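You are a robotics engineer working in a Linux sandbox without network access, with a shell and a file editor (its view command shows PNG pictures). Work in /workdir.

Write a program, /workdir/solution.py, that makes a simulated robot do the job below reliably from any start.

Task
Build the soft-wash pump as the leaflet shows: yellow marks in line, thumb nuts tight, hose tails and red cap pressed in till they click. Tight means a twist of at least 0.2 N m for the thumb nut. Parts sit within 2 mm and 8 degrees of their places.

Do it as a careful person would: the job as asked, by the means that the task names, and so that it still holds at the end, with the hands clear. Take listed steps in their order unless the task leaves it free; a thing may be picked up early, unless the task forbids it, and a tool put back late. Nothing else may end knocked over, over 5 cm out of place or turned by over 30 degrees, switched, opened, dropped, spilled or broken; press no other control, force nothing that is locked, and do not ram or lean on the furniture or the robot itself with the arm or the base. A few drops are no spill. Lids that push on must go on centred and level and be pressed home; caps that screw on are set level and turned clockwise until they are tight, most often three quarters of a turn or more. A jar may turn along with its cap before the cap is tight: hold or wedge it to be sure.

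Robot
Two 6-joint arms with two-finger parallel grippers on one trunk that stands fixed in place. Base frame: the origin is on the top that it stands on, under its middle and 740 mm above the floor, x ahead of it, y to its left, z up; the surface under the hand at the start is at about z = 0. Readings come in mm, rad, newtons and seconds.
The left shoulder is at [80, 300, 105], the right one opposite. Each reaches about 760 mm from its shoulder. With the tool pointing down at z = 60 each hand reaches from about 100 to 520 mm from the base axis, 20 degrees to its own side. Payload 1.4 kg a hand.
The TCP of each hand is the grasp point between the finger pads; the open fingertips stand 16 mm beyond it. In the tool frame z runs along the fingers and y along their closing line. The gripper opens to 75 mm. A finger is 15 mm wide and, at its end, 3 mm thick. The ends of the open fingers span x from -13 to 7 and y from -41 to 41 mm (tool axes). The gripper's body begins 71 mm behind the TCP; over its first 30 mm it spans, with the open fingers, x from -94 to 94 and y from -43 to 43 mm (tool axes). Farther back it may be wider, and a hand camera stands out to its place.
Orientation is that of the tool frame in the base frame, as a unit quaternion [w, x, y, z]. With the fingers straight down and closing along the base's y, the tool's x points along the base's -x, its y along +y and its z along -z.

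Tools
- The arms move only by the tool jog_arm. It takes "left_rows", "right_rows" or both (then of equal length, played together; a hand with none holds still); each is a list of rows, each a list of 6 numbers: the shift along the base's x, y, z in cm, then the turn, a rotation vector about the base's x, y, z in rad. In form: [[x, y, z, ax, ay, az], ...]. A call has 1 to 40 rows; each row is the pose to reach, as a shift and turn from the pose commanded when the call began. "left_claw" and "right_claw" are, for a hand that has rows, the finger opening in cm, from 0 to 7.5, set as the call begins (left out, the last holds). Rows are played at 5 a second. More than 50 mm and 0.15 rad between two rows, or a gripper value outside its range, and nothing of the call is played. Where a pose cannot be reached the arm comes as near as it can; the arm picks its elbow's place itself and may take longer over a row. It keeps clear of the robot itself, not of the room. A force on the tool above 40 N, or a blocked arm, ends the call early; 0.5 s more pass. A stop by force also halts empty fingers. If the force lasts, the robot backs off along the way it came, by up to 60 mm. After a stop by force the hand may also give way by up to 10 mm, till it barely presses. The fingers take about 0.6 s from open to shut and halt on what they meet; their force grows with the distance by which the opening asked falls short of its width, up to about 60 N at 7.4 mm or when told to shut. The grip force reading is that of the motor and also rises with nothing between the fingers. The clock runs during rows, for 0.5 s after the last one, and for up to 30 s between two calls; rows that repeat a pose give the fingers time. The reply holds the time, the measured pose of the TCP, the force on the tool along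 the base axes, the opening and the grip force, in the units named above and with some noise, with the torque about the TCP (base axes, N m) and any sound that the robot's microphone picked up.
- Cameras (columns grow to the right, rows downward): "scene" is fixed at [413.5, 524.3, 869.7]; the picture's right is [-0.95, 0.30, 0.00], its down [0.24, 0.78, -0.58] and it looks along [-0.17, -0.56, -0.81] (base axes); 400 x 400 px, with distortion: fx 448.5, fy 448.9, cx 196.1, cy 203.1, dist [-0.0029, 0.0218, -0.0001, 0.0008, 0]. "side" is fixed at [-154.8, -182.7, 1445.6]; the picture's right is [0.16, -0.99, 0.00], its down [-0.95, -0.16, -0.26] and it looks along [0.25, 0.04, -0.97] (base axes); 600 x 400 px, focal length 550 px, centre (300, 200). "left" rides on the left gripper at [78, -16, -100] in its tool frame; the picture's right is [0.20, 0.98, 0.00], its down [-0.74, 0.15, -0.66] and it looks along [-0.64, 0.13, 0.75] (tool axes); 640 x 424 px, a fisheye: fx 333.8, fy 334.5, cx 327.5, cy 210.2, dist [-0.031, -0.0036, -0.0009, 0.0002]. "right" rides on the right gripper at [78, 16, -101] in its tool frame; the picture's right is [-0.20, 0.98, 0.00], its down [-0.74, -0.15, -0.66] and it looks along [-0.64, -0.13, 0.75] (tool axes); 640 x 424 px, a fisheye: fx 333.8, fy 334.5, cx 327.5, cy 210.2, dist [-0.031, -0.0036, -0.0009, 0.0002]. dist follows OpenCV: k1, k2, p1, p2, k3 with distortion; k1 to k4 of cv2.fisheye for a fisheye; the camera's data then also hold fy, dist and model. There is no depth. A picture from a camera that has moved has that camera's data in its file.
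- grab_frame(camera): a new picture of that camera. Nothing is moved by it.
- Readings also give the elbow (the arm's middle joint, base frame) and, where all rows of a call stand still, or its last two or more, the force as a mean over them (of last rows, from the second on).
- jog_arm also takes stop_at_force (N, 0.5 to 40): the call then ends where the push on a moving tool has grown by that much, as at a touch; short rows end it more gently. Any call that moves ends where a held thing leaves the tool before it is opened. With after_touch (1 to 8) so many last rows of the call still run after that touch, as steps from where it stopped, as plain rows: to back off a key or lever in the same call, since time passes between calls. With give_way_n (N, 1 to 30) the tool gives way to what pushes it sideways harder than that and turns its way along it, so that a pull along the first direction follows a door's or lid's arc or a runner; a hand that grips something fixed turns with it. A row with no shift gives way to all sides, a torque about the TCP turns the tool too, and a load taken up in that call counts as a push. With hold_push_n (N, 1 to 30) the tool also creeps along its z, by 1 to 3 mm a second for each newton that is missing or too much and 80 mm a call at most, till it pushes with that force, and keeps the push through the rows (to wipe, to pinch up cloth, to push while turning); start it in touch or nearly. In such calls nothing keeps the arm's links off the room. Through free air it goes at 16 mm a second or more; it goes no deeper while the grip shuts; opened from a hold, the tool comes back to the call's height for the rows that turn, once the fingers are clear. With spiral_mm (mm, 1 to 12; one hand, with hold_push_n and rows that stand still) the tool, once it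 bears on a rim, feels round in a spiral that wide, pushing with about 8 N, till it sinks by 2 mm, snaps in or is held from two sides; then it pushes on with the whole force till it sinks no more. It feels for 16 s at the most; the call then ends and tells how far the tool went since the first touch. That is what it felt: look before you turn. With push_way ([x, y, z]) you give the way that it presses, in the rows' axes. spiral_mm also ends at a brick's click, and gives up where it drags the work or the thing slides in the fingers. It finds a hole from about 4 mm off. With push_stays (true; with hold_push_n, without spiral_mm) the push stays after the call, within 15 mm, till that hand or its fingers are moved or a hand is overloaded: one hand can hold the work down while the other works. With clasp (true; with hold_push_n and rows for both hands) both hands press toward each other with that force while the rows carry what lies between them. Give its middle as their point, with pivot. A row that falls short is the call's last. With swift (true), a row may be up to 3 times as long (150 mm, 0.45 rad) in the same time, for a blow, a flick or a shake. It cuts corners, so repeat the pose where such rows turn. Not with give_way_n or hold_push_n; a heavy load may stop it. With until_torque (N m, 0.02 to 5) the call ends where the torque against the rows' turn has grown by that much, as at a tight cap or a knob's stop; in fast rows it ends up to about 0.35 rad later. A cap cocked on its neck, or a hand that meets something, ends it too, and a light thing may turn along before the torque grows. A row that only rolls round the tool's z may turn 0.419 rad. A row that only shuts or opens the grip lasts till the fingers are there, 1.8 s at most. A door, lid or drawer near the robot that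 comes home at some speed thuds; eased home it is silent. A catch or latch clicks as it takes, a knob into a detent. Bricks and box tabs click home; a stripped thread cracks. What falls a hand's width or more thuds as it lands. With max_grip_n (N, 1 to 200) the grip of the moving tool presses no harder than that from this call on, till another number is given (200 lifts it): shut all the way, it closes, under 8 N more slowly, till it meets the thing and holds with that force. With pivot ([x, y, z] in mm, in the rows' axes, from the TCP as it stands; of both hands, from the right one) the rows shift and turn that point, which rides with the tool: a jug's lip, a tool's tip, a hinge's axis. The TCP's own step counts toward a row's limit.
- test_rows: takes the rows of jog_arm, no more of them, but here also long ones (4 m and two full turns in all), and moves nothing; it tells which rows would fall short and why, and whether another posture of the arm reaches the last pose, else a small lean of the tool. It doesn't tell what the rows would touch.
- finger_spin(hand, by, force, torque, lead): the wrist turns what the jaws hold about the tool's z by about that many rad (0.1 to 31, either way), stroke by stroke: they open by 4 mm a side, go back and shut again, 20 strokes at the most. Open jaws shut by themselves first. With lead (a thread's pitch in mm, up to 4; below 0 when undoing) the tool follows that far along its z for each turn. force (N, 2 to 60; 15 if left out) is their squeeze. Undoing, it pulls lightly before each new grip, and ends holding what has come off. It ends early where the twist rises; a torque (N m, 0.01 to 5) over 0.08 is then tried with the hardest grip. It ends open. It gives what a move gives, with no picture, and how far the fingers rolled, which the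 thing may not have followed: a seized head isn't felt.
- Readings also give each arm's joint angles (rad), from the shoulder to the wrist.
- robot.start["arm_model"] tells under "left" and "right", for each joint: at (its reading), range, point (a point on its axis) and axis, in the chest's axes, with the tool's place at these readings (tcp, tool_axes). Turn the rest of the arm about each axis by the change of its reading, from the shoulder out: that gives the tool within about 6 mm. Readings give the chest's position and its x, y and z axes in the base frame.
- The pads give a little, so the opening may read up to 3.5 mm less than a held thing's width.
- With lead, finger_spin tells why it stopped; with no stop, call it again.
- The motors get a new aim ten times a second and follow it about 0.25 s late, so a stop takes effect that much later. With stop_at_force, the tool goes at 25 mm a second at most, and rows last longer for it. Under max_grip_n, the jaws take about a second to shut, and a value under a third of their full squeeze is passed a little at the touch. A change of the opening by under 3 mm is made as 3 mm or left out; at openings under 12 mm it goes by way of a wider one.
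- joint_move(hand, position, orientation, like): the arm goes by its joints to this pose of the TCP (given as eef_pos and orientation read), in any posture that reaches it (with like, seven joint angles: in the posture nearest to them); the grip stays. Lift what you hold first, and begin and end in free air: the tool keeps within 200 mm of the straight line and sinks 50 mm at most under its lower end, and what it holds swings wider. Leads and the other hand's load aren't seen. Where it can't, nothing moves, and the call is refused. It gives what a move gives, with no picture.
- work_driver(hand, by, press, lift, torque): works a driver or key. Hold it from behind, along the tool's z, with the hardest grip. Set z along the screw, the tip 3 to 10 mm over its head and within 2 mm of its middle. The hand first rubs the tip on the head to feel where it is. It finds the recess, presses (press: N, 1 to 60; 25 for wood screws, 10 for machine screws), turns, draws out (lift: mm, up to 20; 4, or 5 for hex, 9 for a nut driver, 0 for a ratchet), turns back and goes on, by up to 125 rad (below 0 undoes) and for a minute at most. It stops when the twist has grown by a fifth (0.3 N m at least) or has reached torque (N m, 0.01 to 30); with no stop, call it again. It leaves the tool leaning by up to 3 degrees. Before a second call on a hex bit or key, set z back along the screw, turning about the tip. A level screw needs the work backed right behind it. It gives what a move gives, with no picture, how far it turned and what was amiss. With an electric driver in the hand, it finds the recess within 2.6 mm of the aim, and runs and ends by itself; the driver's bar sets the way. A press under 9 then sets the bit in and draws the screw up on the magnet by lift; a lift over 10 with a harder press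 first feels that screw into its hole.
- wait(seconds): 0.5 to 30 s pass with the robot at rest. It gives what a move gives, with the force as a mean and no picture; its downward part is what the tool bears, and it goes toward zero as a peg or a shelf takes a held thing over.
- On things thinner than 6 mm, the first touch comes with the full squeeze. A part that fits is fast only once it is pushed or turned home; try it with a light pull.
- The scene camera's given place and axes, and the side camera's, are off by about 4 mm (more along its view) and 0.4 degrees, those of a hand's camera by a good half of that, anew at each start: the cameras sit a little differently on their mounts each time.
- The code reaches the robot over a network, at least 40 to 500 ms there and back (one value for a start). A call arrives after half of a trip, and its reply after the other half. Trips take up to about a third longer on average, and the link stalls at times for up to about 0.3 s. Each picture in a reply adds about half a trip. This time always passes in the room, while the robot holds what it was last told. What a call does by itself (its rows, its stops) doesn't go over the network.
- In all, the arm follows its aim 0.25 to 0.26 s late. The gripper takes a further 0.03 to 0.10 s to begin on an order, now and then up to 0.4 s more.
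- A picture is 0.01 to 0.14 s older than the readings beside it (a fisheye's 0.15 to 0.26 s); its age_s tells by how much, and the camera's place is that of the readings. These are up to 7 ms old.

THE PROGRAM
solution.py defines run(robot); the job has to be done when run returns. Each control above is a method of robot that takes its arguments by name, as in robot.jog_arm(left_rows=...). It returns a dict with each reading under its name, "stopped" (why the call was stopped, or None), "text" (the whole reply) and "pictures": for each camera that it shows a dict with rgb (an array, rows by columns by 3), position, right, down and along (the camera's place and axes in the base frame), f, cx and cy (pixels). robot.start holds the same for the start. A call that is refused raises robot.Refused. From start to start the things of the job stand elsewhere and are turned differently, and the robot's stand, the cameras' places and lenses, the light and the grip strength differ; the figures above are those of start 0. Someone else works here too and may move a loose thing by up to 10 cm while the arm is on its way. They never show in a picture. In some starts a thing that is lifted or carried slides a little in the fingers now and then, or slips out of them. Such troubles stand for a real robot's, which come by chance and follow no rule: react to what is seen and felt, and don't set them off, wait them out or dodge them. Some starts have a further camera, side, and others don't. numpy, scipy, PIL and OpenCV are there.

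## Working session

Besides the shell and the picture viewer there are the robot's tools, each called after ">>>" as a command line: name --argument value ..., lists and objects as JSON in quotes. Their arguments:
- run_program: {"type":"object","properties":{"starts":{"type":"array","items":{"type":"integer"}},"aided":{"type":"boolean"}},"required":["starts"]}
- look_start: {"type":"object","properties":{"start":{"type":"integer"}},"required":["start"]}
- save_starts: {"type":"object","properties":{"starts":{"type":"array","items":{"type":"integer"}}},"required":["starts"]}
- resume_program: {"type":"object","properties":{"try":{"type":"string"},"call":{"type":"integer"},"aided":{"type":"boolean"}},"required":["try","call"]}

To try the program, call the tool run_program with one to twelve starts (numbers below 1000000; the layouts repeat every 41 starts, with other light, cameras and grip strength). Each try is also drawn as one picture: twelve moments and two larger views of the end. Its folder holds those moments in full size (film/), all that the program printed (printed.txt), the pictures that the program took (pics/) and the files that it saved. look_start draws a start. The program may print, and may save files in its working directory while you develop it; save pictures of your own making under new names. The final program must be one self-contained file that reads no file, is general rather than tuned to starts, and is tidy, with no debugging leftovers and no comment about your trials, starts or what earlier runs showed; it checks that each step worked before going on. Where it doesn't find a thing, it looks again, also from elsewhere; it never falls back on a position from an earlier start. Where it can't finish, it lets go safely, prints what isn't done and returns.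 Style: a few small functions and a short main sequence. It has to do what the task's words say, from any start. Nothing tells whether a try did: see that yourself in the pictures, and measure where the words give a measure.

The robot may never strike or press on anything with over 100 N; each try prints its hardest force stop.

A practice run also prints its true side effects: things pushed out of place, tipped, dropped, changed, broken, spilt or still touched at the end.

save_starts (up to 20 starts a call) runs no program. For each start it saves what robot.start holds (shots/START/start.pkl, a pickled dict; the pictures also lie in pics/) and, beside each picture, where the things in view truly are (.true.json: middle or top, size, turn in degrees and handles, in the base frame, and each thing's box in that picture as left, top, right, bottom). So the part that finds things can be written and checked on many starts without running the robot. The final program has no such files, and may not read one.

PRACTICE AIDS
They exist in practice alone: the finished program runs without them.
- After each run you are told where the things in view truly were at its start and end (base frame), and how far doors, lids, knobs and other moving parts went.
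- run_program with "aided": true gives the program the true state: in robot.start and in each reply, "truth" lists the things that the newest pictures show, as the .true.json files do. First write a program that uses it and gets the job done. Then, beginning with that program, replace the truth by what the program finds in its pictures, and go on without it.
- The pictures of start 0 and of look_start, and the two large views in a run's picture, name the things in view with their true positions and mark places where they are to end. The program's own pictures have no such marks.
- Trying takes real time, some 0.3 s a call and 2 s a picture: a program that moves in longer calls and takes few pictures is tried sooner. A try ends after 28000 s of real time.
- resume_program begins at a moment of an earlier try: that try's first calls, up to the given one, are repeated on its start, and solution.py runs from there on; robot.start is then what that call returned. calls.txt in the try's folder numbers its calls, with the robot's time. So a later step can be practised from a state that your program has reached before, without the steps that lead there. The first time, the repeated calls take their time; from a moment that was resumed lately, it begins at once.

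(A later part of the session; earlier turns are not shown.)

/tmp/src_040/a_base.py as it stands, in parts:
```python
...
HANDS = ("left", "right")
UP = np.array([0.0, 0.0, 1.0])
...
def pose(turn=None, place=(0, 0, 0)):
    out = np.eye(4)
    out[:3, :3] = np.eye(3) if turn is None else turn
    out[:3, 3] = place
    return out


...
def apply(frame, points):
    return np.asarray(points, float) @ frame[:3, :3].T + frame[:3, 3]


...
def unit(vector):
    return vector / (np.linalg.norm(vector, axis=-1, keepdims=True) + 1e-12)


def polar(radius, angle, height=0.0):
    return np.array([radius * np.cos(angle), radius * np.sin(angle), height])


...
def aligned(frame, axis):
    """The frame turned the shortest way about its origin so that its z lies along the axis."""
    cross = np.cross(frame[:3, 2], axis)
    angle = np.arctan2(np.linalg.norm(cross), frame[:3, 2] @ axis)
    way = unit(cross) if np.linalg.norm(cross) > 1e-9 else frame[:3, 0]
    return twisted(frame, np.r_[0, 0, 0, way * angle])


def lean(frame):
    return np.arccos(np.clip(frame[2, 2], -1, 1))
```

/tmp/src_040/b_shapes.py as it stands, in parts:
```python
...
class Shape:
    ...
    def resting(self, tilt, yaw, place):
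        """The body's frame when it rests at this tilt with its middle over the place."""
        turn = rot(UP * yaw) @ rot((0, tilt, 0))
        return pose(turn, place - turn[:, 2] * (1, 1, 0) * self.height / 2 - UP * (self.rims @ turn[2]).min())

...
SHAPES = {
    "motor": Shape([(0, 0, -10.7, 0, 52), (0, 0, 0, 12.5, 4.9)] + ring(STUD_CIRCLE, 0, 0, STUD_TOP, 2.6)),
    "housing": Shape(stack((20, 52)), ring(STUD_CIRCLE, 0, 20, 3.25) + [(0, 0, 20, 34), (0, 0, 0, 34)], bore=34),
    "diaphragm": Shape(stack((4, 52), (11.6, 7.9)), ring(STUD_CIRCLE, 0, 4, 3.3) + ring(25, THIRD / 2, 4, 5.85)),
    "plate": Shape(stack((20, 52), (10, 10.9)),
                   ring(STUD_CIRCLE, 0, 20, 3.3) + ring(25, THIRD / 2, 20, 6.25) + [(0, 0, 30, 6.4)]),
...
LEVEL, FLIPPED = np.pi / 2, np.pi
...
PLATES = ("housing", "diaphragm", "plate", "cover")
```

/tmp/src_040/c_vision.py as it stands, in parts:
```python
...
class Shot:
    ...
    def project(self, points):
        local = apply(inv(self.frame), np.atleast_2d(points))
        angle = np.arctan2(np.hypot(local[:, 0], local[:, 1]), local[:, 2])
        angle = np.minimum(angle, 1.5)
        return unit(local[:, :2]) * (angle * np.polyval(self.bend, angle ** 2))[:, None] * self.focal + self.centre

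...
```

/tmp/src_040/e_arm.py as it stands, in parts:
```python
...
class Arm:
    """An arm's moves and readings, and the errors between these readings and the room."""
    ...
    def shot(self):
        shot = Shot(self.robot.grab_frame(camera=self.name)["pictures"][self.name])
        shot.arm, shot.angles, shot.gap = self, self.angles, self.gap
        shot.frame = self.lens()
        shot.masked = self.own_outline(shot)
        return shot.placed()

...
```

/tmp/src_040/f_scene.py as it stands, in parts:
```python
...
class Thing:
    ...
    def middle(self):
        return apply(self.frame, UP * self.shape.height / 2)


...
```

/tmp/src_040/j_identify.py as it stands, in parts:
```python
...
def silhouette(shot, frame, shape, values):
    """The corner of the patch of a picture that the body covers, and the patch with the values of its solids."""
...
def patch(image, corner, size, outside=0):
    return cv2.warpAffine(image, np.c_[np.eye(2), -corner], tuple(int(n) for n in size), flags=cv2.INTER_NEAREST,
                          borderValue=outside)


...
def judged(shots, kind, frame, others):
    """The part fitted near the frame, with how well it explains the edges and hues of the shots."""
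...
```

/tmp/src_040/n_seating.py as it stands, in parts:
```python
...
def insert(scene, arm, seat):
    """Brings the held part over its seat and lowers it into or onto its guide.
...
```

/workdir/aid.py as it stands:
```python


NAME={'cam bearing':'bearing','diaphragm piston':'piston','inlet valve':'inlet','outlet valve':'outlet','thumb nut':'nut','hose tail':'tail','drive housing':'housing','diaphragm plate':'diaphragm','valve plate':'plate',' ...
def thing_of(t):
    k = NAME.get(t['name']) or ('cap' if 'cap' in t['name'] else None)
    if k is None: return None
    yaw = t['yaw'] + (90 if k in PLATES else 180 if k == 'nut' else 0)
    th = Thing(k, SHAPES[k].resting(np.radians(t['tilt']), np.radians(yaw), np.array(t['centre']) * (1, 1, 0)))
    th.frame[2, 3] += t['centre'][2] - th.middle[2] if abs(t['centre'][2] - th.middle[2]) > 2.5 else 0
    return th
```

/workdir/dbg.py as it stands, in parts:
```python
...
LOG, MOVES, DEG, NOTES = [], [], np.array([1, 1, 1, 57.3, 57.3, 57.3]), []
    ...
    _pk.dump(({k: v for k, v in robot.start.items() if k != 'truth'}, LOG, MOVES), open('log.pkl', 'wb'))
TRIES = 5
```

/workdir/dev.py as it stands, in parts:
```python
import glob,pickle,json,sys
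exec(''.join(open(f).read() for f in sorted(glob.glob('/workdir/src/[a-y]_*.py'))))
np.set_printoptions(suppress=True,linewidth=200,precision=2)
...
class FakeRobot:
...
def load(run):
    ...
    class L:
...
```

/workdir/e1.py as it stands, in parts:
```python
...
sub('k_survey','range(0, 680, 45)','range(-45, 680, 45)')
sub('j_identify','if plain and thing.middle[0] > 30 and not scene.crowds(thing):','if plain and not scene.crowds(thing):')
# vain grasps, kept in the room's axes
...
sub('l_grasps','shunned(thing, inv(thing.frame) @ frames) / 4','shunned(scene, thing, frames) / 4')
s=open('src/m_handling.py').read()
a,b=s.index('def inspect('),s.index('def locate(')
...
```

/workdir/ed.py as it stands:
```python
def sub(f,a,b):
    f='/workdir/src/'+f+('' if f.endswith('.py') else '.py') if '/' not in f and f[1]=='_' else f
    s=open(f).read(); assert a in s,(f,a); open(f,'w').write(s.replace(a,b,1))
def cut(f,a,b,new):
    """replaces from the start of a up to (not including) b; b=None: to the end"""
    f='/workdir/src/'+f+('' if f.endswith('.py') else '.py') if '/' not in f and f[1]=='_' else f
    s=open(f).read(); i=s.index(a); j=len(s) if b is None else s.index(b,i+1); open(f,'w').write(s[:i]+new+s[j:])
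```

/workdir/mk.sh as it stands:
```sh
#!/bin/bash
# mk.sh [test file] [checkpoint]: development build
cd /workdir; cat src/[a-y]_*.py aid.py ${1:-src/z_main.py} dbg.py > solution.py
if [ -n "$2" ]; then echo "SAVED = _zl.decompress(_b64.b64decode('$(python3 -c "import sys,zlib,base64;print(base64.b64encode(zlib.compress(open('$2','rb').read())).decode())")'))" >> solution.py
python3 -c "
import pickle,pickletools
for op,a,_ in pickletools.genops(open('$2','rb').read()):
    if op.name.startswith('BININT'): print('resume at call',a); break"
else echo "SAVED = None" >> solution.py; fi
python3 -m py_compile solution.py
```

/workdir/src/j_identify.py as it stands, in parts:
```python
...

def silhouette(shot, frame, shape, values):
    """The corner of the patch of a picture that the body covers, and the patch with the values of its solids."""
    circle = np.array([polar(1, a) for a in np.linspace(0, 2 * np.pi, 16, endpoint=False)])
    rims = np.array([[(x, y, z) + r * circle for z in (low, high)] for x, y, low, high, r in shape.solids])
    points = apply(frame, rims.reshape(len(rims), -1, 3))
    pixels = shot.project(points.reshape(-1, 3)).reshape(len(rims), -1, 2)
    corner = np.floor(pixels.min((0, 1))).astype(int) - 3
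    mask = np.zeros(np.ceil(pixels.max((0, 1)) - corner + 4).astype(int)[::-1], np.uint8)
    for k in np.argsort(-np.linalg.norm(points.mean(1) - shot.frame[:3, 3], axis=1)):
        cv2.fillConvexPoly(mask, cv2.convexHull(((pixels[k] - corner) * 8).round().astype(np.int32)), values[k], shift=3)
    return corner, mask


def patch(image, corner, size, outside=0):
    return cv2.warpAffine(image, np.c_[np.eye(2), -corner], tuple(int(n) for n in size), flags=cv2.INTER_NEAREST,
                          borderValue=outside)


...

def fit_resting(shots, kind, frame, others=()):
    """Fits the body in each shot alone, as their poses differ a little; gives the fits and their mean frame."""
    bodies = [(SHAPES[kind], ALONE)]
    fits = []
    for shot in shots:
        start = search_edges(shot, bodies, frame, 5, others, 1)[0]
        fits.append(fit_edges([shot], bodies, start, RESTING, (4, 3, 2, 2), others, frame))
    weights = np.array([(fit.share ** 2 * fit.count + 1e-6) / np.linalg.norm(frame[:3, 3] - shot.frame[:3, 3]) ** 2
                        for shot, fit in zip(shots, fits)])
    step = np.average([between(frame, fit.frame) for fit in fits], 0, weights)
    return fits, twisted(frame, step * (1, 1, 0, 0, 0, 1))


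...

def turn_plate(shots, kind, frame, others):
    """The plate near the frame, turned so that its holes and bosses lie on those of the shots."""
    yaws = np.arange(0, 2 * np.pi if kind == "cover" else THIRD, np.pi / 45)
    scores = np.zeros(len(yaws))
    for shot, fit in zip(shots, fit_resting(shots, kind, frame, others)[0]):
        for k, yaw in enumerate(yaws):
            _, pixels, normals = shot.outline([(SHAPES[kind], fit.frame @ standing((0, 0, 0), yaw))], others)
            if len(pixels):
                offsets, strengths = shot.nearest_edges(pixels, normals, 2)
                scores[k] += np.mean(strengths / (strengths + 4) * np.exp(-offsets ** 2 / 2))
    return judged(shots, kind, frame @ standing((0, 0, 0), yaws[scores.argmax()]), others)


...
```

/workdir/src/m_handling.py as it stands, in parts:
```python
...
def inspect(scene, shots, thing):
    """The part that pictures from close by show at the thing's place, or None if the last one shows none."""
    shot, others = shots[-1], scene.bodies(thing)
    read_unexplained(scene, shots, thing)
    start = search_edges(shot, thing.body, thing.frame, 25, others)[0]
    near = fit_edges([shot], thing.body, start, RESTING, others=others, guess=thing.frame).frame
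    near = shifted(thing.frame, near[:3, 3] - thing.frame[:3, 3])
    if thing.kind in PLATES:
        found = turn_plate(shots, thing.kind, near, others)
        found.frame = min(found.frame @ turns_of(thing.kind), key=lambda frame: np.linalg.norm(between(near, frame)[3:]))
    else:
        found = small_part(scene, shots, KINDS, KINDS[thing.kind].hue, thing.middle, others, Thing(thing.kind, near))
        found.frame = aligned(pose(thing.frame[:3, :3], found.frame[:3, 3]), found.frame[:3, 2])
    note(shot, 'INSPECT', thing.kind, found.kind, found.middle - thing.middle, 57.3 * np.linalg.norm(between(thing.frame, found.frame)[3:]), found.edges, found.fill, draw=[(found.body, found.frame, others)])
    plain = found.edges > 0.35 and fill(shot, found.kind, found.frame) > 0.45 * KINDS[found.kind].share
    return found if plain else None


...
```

```bash
cd /workdir && cat > /tmp/e.py <<'EOF'
import sys; sys.path.insert(0,'/workdir')
from ed import *
cut('j_identify','def silhouette(','def patch(','''def silhouette(shot, frame, shape, values, ends=None):
    """The corner of the patch of a picture that the body covers, and the patch with the values of its solids.

    The ends that face the camera may have values of their own.
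    """
    circle = np.array([polar(1, a) for a in np.linspace(0, 2 * np.pi, 16, endpoint=False)])
    rims = apply(frame, [[(x, y, z) + r * circle for z in (low, high)] for x, y, low, high, r in shape.solids])
    pixels = shot.project(rims.reshape(-1, 3)).reshape(*rims.shape[:3], 2)
    away = np.linalg.norm(rims.mean(2) - shot.frame[:3, 3], axis=2)
    corner = np.floor(pixels.min((0, 1, 2))).astype(int) - 3
    mask = np.zeros(np.ceil(pixels.max((0, 1, 2)) - corner + 4).astype(int)[::-1], np.uint8)
    fine = ((pixels - corner) * 8).round().astype(np.int32)
    for k in np.argsort(-away.mean(1)):
        cv2.fillConvexPoly(mask, cv2.convexHull(fine[k].reshape(-1, 2)), values[k], shift=3)
        if ends:
            cv2.fillConvexPoly(mask, fine[k, away[k].argmin()], ends[k], shift=3)
    return corner, mask


''')
sub('j_identify','def fit_resting(','''def mottle(shot, thing, reach=9):
    """The share of the variance of the colours on and about a part of two steps that its faces leave unexplained."""
    corner, mask = silhouette(shot, thing.frame, thing.shape, [1, 2], [3, 4])
    mask[(mask == 0) & (cv2.dilate(mask, np.ones((7, 7))) > 0)] = 5
    logs = np.log(patch(shot.rgb, corner - reach, np.array(mask.shape[::-1]) + 2 * reach) + 8)
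    logs -= logs.mean((0, 1))

    def scatter(region):
        sums = [cv2.matchTemplate(image, region.astype(np.float32), cv2.TM_CCORR) for image in (*cv2.split(logs), (logs ** 2).sum(2))]
        return sums[3] - (np.array(sums[:3]) ** 2).sum(0) / region.sum()

    return (sum(scatter(mask == face) for face in np.unique(mask)[1:]) / scatter(mask > 0)).min()


def fit_resting(''')
sub('j_identify','def turn_plate(','''def right_way_up(shots, thing, others):
    """The standing piston on its stem or on its head, as the shades of its faces tell; its outline hardly does."""
    foot = thing.middle - UP * thing.shape.height / 2
    ways = [judged(shots, thing.kind, thing.shape.resting(tilt, 0, foot), others) for tilt in (0, FLIPPED)]
    upright, flipped = (np.mean([np.log(mottle(shot, way)) for shot in shots]) for way in ways)
    note(None, 'FLIP', np.exp(flipped - upright))
    return ways[bool(flipped < upright - 0.17)]


def turn_plate(''')
sub('m_handling','''        found.frame = aligned(pose(thing''','''        if found.kind == "piston" and abs(found.frame[2, 2]) > 0.95:
            found = right_way_up(shots, found, others)
        found.frame = aligned(pose(thing''')
EOF
python3 /tmp/e.py && cat > q25.py <<'EOF'
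from dev import *
S=pickle.load(open('/tmp/insp.pkl','rb'))
cache=None; res=[]
R=[]
def note(s,*a,**k):
    if a and a[0]=='FLIP': R.append(a[1])
import dev; dev.note=note
for o in S:
    if o['kind']!='piston' or o['share']<0.45 or o['fill']<0.3 or 0.3<lean(o['frame'])<2.8: continue
    if cache!=o['run']: arms,L=load(o['run']); cache=o['run']
    s=L[o['n']]; s.hues=np.zeros(s.masked.shape,np.int16)
    t=Thing('piston',o['frame']); f=right_way_up([s],t,[])
    res.append((bool(o['odd']),R[-1],o['run'],o['n'],t.middle[2]))
a=np.array([r[1] for r in res if not r[0]]); print(len(a),np.percentile(a,[0,3,10,50,90]))
for r in res:
    if r[0] or r[1]<1.05: print(r)
print(np.percentile([r[4] for r in res],[0,3,10,50,90,97,100]))
EOF
python3 q25.py
```

```text
180 [1.03 1.12 1.32 1.76 2.42]
(True, np.float64(0.5742258198997866), '034_start126', 90, np.float64(7.8000000000000025))
(True, np.float64(0.5908345657346363), '034_start126', 91, np.float64(8.695480105806915))
(True, np.float64(0.4515566274783242), '034_start126', 96, np.float64(7.8000000000000025))
(True, np.float64(0.6002284821282048), '034_start126', 97, np.float64(8.778122686186538))
(True, np.float64(0.6129047107567583), '034_start126', 102, np.float64(4.022438002077976))
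(False, np.float64(1.037412287969192), '034_start127', 104, np.float64(9.378455044639516))
(False, np.float64(1.0323586214036065), '036_start164', 82, np.float64(6.718870258432185))
(True, np.float64(0.6210362219316714), '036_start167', 82, np.float64(7.8000000000000025))
(True, np.float64(0.6116937632428961), '036_start167', 83, np.float64(8.978229536373895))
(True, np.float64(0.5167150357343419), '040_start249', 84, np.float64(7.47419039365148))
(True, np.float64(0.4252451498887639), '040_start282', 81, np.float64(7.8000000000000025))
(True, np.float64(0.8343953134365493), '040_start282', 82, np.float64(7.8000000000000025))
(True, np.float64(0.5230193167093721), '040_start282', 83, np.float64(7.800000000000001))
(True, np.float64(0.5698411765711546), '040_start282', 84, np.float64(7.800000000000001))
(True, np.float64(0.7270292217473117), '040_start282', 85, np.float64(5.787823911068822))
[ 0.62  2.45  4.66  7.8   9.15  9.6  10.45]
```

```bash
cd /workdir && sed -i 's/flipped < upright - 0.17/flipped < upright - 0.1/' src/j_identify.py && for r in runs/040_*; do echo $r $(grep -c "" $r/calls.txt) $(tail -1 $r/calls.txt | cut -c1-30); grep TROUBLE $r/notes.txt; done; for p in "040_start258" "040_start250" "040_start268"; do echo == $p; grep -B14 "TROUBLE.*missed" runs/$p/notes.txt | grep -v "guesses\|stops so" | sed 's/  */ /g' | cut -c1-150; done
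```

```text
runs/040_start245 1084 1084 2608.5 s jog_arm
runs/040_start247 1134 1134 2943.9 s jog_arm
runs/040_start249 1127 1127 2789.0 s jog_arm
runs/040_start250 1144 1144 2752.4 s jog_arm
c1022 TROUBLE the tail was missed
c1042 TROUBLE the tail was missed
runs/040_start258 1403 1403 3817.3 s jog_arm
c520 TROUBLE the inlet was missed
c542 TROUBLE the inlet was missed
c553 TROUBLE the inlet lies otherwise than was thought
c565 TROUBLE the inlet lies otherwise than was thought
c715 TROUBLE the nut is not where it was
c1115 TROUBLE the tail was missed
c1126 TROUBLE the tail is not where it was
runs/040_start263 1102 1102 2622.5 s jog_arm
runs/040_start268 1136 1136 2750.3 s jog_arm
c477 TROUBLE the inlet was missed
runs/040_start278 1118 1118 2763.6 s jog_arm
c127 TROUBLE the bearing is not where it was
runs/040_start281 1270 1270 3022.9 s jog_arm
c384 TROUBLE the plate is not where it was
c512 TROUBLE the inlet did not go in
c743 TROUBLE the nut is not where it was
runs/040_start282 1195 1195 2979.0 s jog_arm
c118 TROUBLE the bearing is not where it was
c297 TROUBLE the piston lies otherwise than was thought
c308 TROUBLE the piston lies otherwise than was thought
runs/040_start284 1159 1159 2748.7 s jog_arm
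runs/040_start285 1112 1112 2782.3 s jog_arm
== 040_start258
c502 #137 part [-0.2 0.1 0.3 -0. -0. -0. ] sh 0.90/10 sh 0.58/12
c502 #136 OFFSET inlet [-0. -0.2 -6. ] [-0.2 -0.2 29.8] step [-0.1 0.2 -0.2 -0. -0. -0. ] [2. 0.4 2.7]
c505 #138 pump [-0. -1.2 0.9 0.1 0.1 0.2] sh 0.81/833
c505 #138 SEATED inlet -0.1/0.82 3.3/0.46 5.1/0.49 9.3/0.41 39
c505 CHECKPOINT 9
c506 cost 4.85 0.08 0.62
c506 PLAN inlet left [483.2 -78.4 8. ] None
c512 #139 INSPECT inlet inlet [-4. 2.8 -2.5] 0.00 0.66 0.91
c512 #139 locate inlet [ 0.1 -0.1 -0.6 -0.1 -0.3 -0. ] sh 0.66/73
c515 #140 locate inlet [ 0.2 -0.3 -0.2 -0.2 -0.1 -0.2] sh 0.60/148
c516 miss [-0.2 -0.6 -0.7 -0.1 0.1 -0.1] [-2.7 1.4 -0.1]
c517 #141 locate inlet [ 0.5 -0.2 -0.2 -0.3 -0.2 -0.3] sh 0.57/223
c518 gap 0.00 15.40 40.50 1.19
c520 TROUBLE the inlet was missed
c523 cost 4.99 0.22 0.62
c523 PLAN inlet left [479.9 -76.1 4.5] None
c528 #142 INSPECT inlet inlet [14.9 -9.4 2.1] 0.00 0.46 0.43
c528 #142 locate inlet [-0.4 1.5 -1.1 0.1 0.1 -0. ] sh 0.47/74
c531 #143 locate inlet [ 0.5 -1.2 -0.9 0.2 0.1 0.2] sh 0.45/150
c532 miss [ 0.2 0.5 -3.6 0.2 -0. 0.2] [-3.5 3.1 0.7]
c534 miss [ 2.1 -1.4 11.5 -0.5 -0.8 -0.2] [ 5.5 -5.4 1.3]
c536 miss [ 0.4 -0. 2.5 -0.1 -0.2 -0. ] [ 4.6 -2.9 -0.2]
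c538 miss [-0. -0.6 -0.4 -0. 0. -0.1] [-3.6 2.5 -0.6]
c539 #144 locate inlet [ 0.5 -0.8 -0.7 -0.1 -0.1 -0. ] sh 0.34/226
c540 gap 0.00 15.40 43.30 1.80
c542 TROUBLE the inlet was missed
--
c1097 #248 SEATED cap -0.4/0.48 2.1/0.45 5.1/0.36 9.6/0.36 92
c1101 #249 pump [ 0.3 0.6 1.4 0.1 -0.3 -0.4] sh 0.79/967
c1101 #249 SEATED cap -0.6/0.87 2.2/0.57 3.6/0.39 11.7/0.38 71
c1101 CHECKPOINT 16
c1102 cost 17.09 2.61 -1.50
c1102 PLAN tail left [321.1 92. 8.4] [238.3 -16. 11.3]
c1107 #250 INSPECT tail tail [ 2.3 -0.1 -0.3] 0.26 0.54 0.91
c1107 #250 locate tail [ 0. -0.1 -0.1 0.2 0. -0.1] sh 0.54/152
c1110 #251 locate tail [-0.3 0.3 1.5 1.7 0.5 1. ] sh 0.55/300
c1111 miss [ 0.5 -1.1 -0.7 0.1 0. 0.2] [-3.4 3.1 -0.8]
c1112 #252 locate tail [-0.1 0.5 -0.7 1.9 0.5 0.3] sh 0.54/446
c1113 ! stopped in row 3 (left hand): the held thing left the tool; the commanded pose is now the measured one
c1113 gap 0.00 16.50 44.00 1.42
c1115 TROUBLE the tail was missed
== 040_start250
c1002 #223 SEATED tail -0.7/0.54 2.9/0.49 6.2/0.44 10.1/0.40 84
c1006 #224 pump [-0.3 -0.7 -0.3 -0. -0.1 -1.2] sh 0.77/636
c1006 #224 SEATED tail -0.0/0.91 1.7/0.54 4.6/0.46 11.1/0.33 54
c1006 CHECKPOINT 17
c1007 cost 9.85 3.54 1.25
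c1007 PLAN tail left [116.7 -6.4 8.4] None
c1012 #225 INSPECT tail tail [-1. 0.8 -1.6] 0.26 0.72 1.00
c1012 #225 locate tail [ 0. -0. -1.9 0.2 0.2 0. ] sh 0.73/137
c1015 #226 locate tail [ 0.5 -0.2 -0.8 0.7 0.8 -0.8] sh 0.64/273
c1016 miss [ 0.6 -1. -5.1 -0.2 -0.2 -0.2] [ 2.6 -3. 3.2]
c1018 miss [ 1.7 -1. -4.8 -0.1 -0.4 -0.1] [-0.6 3.7 4. ]
c1020 #227 locate tail [-0.5 -0. -1.4 -0.1 -0.1 0.2] sh 0.58/409
c1020 gap 30.90 16.50 0.20 6.51
c1022 TROUBLE the tail was missed
--
c1024 RESCUE left 42.00 -0.91 [ 0.7 0. 0. 21. 13. ]
c1024 RESCUE right 10.40 -3.08 [-0.7 -0.1 -0. 3.3 12.9]
c1024 RESCUE right 16.80 -1.40 [ 2.4 -0. -0.6 13.5 12.9]
c1024 RESCUE right 10.80 -0.26 [-0.6 -0. 0. 25.1 12.8]
c1024 RESCUE right 42.00 -1.60 [ 1.1 -0. -0. 20.1 12.9]
c1024 PLAN tail right [115.7 -5.9 2.3] None
c1032 #228 INSPECT tail tail [0.2 1.9 2.8] 0.05 0.81 1.00
c1032 #228 locate tail [-0.1 0.2 2.1 0.3 0.4 -0.2] sh 0.76/114
c1035 #229 locate tail [-0.1 0.4 1.6 0.5 0.6 0.4] sh 0.70/230
c1036 miss [ 0.3 -0. -2.3 -0. 0.3 0. ] [-1. -0.1 1.9]
c1038 miss [-0.4 0.5 0.4 0.1 0.1 0. ] [ 0.6 -0.1 -0.3]
c1039 #230 locate tail [ 0.2 0.3 0.6 0.3 0.3 -0.3] sh 0.63/350
c1040 gap 15.50 10.40 52.80 1.22
c1042 TROUBLE the tail was missed
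== 040_start268
c451 gap 14.40 15.40 50.90 1.29
c453 #120 held [ 0. 0.1 0. 0. -0. 0. ] sh 0.57/30 sh 0.57/30
c453 best tool 0.32
c463 cost 10.41 2.98 -0.62
c463 PLAN inlet right [ 49.8 -54.5 8. ] None
c470 #121 INSPECT inlet inlet [ 2.7 1. -1.1] 0.00 0.91 0.86
c470 #121 locate inlet [ 0. 0. -1.5 0.5 0. 0.2] sh 0.93/55
c471 ! right hand out of reach, approached as far as the arm can: row 2 (row 2: the arm would meet the robot's body; short by 3.0 mm and 0.0 rad)
c472 ! right hand out of reach, approached as far as the arm can: row 2 (row 2: the arm would meet the robot's body; short by 3.0 mm and 0.017 rad)
c473 #122 locate inlet [-0.1 0.1 -2.9 0.6 0.2 0.5] sh 0.97/109
c474 ! right hand out of reach, approached as far as the arm can: row 2 (row 2: the arm would meet the robot's body; short by 8.0 mm and 0.0 rad)
c475 #123 locate inlet [-0.2 0.2 -1.2 0.3 0.1 0.2] sh 0.87/163
c475 gap 29.20 15.40 0.00 41.52
c477 TROUBLE the inlet was missed
```

```bash
cd /workdir && cat show.py | head -40; python3 show.py 040_start258 139-144 -c 160 -s 3 -n 3
```

```text
# show.py RUN n n n ... [-c crop] : pictures with the fitted outlines
from dev import *
a=sys.argv[2:]; crop=0; sc=1.0; cols=3; plain='-p' in a
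if plain: a.remove('-p')
for fl in ('-c','-s','-n'):
    if fl in a:
        i=a.index(fl); v=float(a[i+1]); del a[i:i+2]
        if fl=='-c': crop=int(v)
        elif fl=='-s': sc=v
        else: cols=int(v)
d=glob.glob(f'/workdir/runs/{sys.argv[1]}*')[0]; LOG=pickle.load(open(d+'/log.pkl','rb'))[1]
fs=sorted([f for f in glob.glob(d+'/pics/*.png') if f.endswith(('left.png','right.png'))],key=lambda f:int(f.split('/')[-1].split('_')[0]))[-len(LOG):]
ns=[k for x in a for k in (range(int(x.split('-')[0]),int(x.split('-')[1])+1) if '-' in x else [int(x)])]; ims=[]
for n in ns:
    e=LOG[n]; im=(255*(cv2.imread(fs[n])/255.)**.6).astype(np.uint8)
    m=(e['draw'][0].min(0)+e['draw'][0].max(0))/2 if e['draw'] and len(e['draw'][0]) else np.array([320,180])
    M=np.array([[sc,0,sc*(crop/2-m[0])],[0,sc,sc*(crop/2-m[1])]]) if crop else np.array([[sc,0,0],[0,sc,0.]]); M[:,2]+=(sc-1)/2*0
    im=cv2.warpAffine(im,M,(int(crop*sc),)*2 if crop else (int(640*sc),int(424*sc)),flags=cv2.INTER_CUBIC)
    for px,col in zip([] if plain else e['draw'],[(255,255,0),(255,0,255),(0,255,255)]*3):
        for u in px@M[:,:2].T+M[:,2]: cv2.circle(im,tuple(np.round(u).astype(int)),0 if sc<2 else 1,col,-1)
    cv2.putText(im,f'{n} '+' '.join(t.split()[0] for t in e['text']),(3,12),0,0.42,(0,255,255),1); ims.append(im)
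sheet(ims,min(cols,len(ims)))
```

View /workdir/v/a.png

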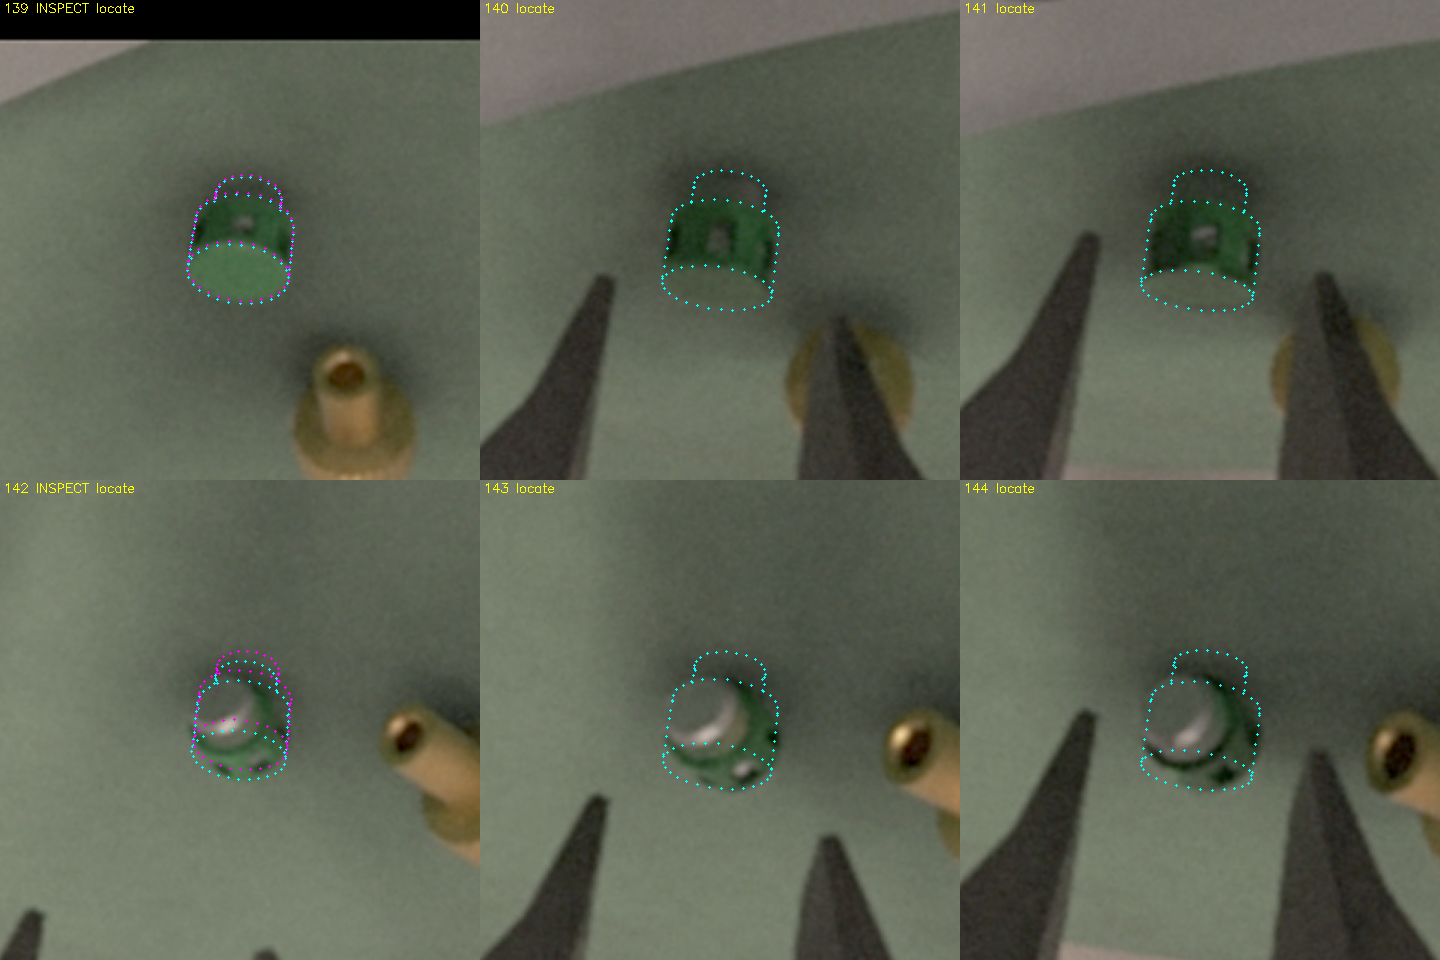

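```bash
cd /workdir && cat pkm.py; python3 pkm.py 040_start258 2>&1 | head -30
```

```text
# pkm.py RUN: error of the tool at the grip, for each pick
import re,glob,sys,numpy as np
V=lambda l:np.array(re.search(r'\[(.*?)\]',l).group(1).split(),float)[:3]
rows=[]
for f in sorted(glob.glob(f'runs/{sys.argv[1]}*/notes.txt')):
    L=open(f).read().split('\n')
    for i,l in enumerate(L):
        if ' gap ' in l:
            loc=next(x for x in L[i::-1] if ' locate ' in x); m=next(x for x in L[i::-1] if ' miss ' in x); c=next(x for x in L[i::-1] if ' cost ' in x)
            g,w=map(float,l.split()[2:4]); e=V(m)+V(loc)
            rows.append((np.linalg.norm(e),f[14:17],l.split()[0],loc.split()[3],V(m),V(loc),g-w,c.split()[-1]))
E=np.array([r[0] for r in rows]); print(len(E),np.percentile(E,[25,50,75,90,97]).round(1))
for r in rows:
    if r[6]<-3 or r[0]>4: print('%.1f'%r[0],*r[1:6],'%.1f'%r[6],r[7])
23 [1.  1.3 1.7 2.  2.6]
1.2 258 c518 inlet [-0.2 -0.6 -0.7] [ 0.5 -0.2 -0.2] -15.4 0.62
1.8 258 c540 inlet [-0.  -0.6 -0.4] [ 0.5 -0.8 -0.7] -15.4 0.62
1.6 258 c1113 tail [ 0.5 -1.1 -0.7] [-0.1  0.5 -0.7] -16.5 -1.50
```

```bash
cd /workdir && cat > q26.py <<'EOF'
from dev import *
import re
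V=lambda l,k=0:np.array(re.findall(r'\[(.*?)\]',l)[k].split(),float)
rows=[]
for d in sorted(glob.glob('runs/039_*')+glob.glob('runs/040_*')):
    try: st,LOG=pickle.load(open(d+'/log.pkl','rb'))[:2]; arms={h:Arm(FakeRobot(st),h) for h in HANDS}
    except Exception as e: continue
    N=open(d+'/notes.txt').read().split('\n')
    def tool(n):
        e=LOG[n]; a=arms[e['h']]; a.errors=e['errors']; return a.tool(e['angles']),a
    cur=None
    for l in N:
        w=l.split()
        if len(w)<3: continue
        if w[1]=='PLAN': cur=dict(kind=w[2],z0=V(l)[2],direct=l.strip().endswith('None'),corr=np.zeros(3),k=0,run=d[5:],c=w[0],zs=[])
        if cur is None: continue
        if w[2]=='locate':
            n=int(w[1][1:]); f=LOG[n]['fits'][-1][1]; cur['mid']=apply(f,UP*SHAPES[cur['kind']].height/2); T,a=tool(n); cur['ray']=unit(cur['mid']-LOG[n]['frame'][:3,3]); cur['T']=T; cur['h']=LOG[n]['h']; cur['zs'].append(cur['mid'][2])
        if w[2]=='held': cur['corr']+=V(l)[:3]; cur.setdefault('held',V(l)[:3])
        if w[2]=='OFFSET':
            T,a=tool(int(w[1][1:])); cur['corr']+=V(l,2)[:3]@T[:3,:3]; cur['k']+=1
            if cur['k']==2 and 'mid' in cur and cur['direct']: rows.append(cur); cur=None
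        if w[1]=='TROUBLE': cur=None
pickle.dump(rows,open('/tmp/q26.pkl','wb'))
for kinds in (('piston','inlet','outlet'),('nut','tail','cap','bearing'),PLATES):
    R=[r for r in rows if r['kind'] in kinds]
    drift=np.array([r['mid'][2]-r['z0'] for r in R]); cz=np.array([(r['T'][:3,:3]@r['corr'])[2] for r in R]); cr=np.array([(r['T'][:3,:3]@r['corr'])@r['ray'] for r in R])
    print(kinds,len(R),'drift',drift.mean().round(2),drift.std().round(2),'corr z',cz.mean().round(2),cz.std().round(2),'along ray',cr.mean().round(2),cr.std().round(2),'fit',np.polyfit(drift,cz,1).round(2),np.corrcoef(drift,cz)[0,1].round(2), 'tool',np.mean([r['corr'] for r in R],0))
R=[r for r in rows if r['kind'] in ('piston','inlet','outlet')]
for run in sorted({r['run'] for r in R}):
    print(run,' '.join('%s%.1f/%.1f'%(r['h'][0],r['mid'][2]-r['z0'],(r['T'][:3,:3]@r['corr'])[2]) for r in R if r['run']==run))
EOF
python3 q26.py
```

```text
('piston', 'inlet', 'outlet') 161 drift -0.31 2.63 corr z 0.18 1.0 along ray 0.36 1.49 fit [-0.07  0.16] -0.18 tool [-0.39  0.37  0.15]
('nut', 'tail', 'cap', 'bearing') 150 drift -0.29 2.36 corr z 0.55 1.26 along ray -0.5 1.47 fit [-0.18  0.5 ] -0.34 tool [ 0.2   0.17 -0.48]
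('housing', 'diaphragm', 'plate', 'cover') 91 drift 0.3 2.11 corr z 0.06 0.79 along ray 0.24 0.93 fit [0.01 0.06] 0.04 tool [-0.32  0.43  0.08]
039_start234 l3.4/0.1 l3.0/0.1 l-0.7/0.6 l2.9/0.4 l-4.3/-0.9 l-4.1/-0.9 l0.6/0.3
039_start235 l1.6/-0.4 l0.3/-0.2 l1.0/-0.3 l0.4/0.5 l1.0/1.5 l-3.6/-3.5 l-5.0/-0.1
039_start236 r1.4/-0.0 l0.8/-0.4 l1.1/-0.5 r0.8/0.4 r0.8/-0.3 r-1.3/0.2 r0.6/0.1
039_start237 r1.6/0.4 l0.6/0.1 r1.3/-0.4 r1.4/0.9 r1.5/-0.8 l0.6/-0.1 l0.5/-0.2
039_start238 r1.6/-0.5 l0.7/-0.2 l0.0/1.2 r1.2/-0.1 l0.4/-1.1 l0.6/0.2 l0.9/-0.5
039_start239 l1.0/0.9 l3.2/-0.2 r-0.5/0.3 r0.4/-0.3 l1.9/0.0 l1.2/0.8 l1.8/0.2
039_start240 l-2.7/0.3 l-7.1/-0.7 l-5.8/0.9 r3.7/0.1 l2.0/0.2 l-5.9/2.4 l-0.6/1.3 l-0.8/0.7
039_start242 l-1.4/3.0 l1.3/0.5 l-1.0/-0.1 l1.3/0.8 l-6.1/0.9 l1.3/-0.6 l0.5/0.1
039_start243 r1.2/-0.4 l-0.7/0.4 l-0.1/0.1 r0.4/-0.2 l2.3/0.3 l2.5/0.7 l0.1/0.3
039_start244 l-5.6/1.0 l-0.9/0.6 l-3.3/-0.1 l1.5/-0.9 l-6.4/1.4
039_start265 l1.1/0.4 l-0.6/-0.1 l1.3/0.6 r0.3/0.2 r3.2/-1.5 l2.2/1.6 l-0.3/-0.5
040_start245 l1.4/0.4 l0.0/-0.4 l-0.6/0.6 l0.1/-0.6 l-1.2/0.7 l0.7/0.1 l1.5/0.5
040_start247 r-3.0/0.1 r-7.3/0.2 r-6.1/0.5 r-2.2/0.5 r-4.4/-0.6 r-5.7/0.5 r0.2/0.4
040_start249 l2.5/0.3 l1.6/-0.3 l-3.6/0.2 r1.1/-0.5 l4.8/-1.0 r1.3/-0.8 l4.0/-0.2
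040_start250 l-3.1/-0.4 l0.8/0.4 l1.4/-0.8 l0.9/-0.3 l0.9/-0.9 l-3.0/-0.4 l-4.2/-0.2
040_start258 l1.3/0.3 l-3.5/-0.0 l-6.3/0.8 l-2.1/0.2 l-2.9/0.6 r2.2/-0.0 l0.9/0.2
040_start263 l2.6/0.8 l3.0/0.2 l-4.7/-0.4 l-5.5/-1.2 l0.3/-0.2 l0.5/2.5 l-3.7/2.5
040_start268 r1.6/-0.7 l-3.6/0.9 l1.4/0.1 r3.2/-0.8 l1.6/-0.1 l-0.5/3.4 l-0.5/-0.2
040_start278 r1.4/0.3 l1.3/0.0 r-0.5/0.4 r0.9/-0.1 l2.4/-0.7 r1.2/0.1 l0.2/-0.4
040_start281 l-0.7/0.3 l-1.8/0.5 l-1.0/1.0 l-5.7/7.0 r1.7/-0.4 l2.6/-0.3 l0.4/0.9 l0.3/0.1
040_start282 l0.5/0.4 l-3.2/2.9 l-3.1/0.4 l-3.5/0.3 l-0.8/-0.1 l-7.5/-0.9 l-7.3/-0.8
040_start284 r0.4/0.6 l0.7/0.8 l-0.4/1.0 r0.6/0.2 l1.1/-0.3 l0.6/0.2 l0.2/-0.4
040_start285 l0.4/-0.1 l1.2/0.5 l0.7/-0.4 l0.4/0.9 r1.3/0.0 l1.6/-0.4 l0.6/-2.8
```

```bash
cd /workdir && sed -i 's/^TRIES = 5$/TRIES = 7/' dbg.py && ./mk.sh
```

```text
(no output)
```

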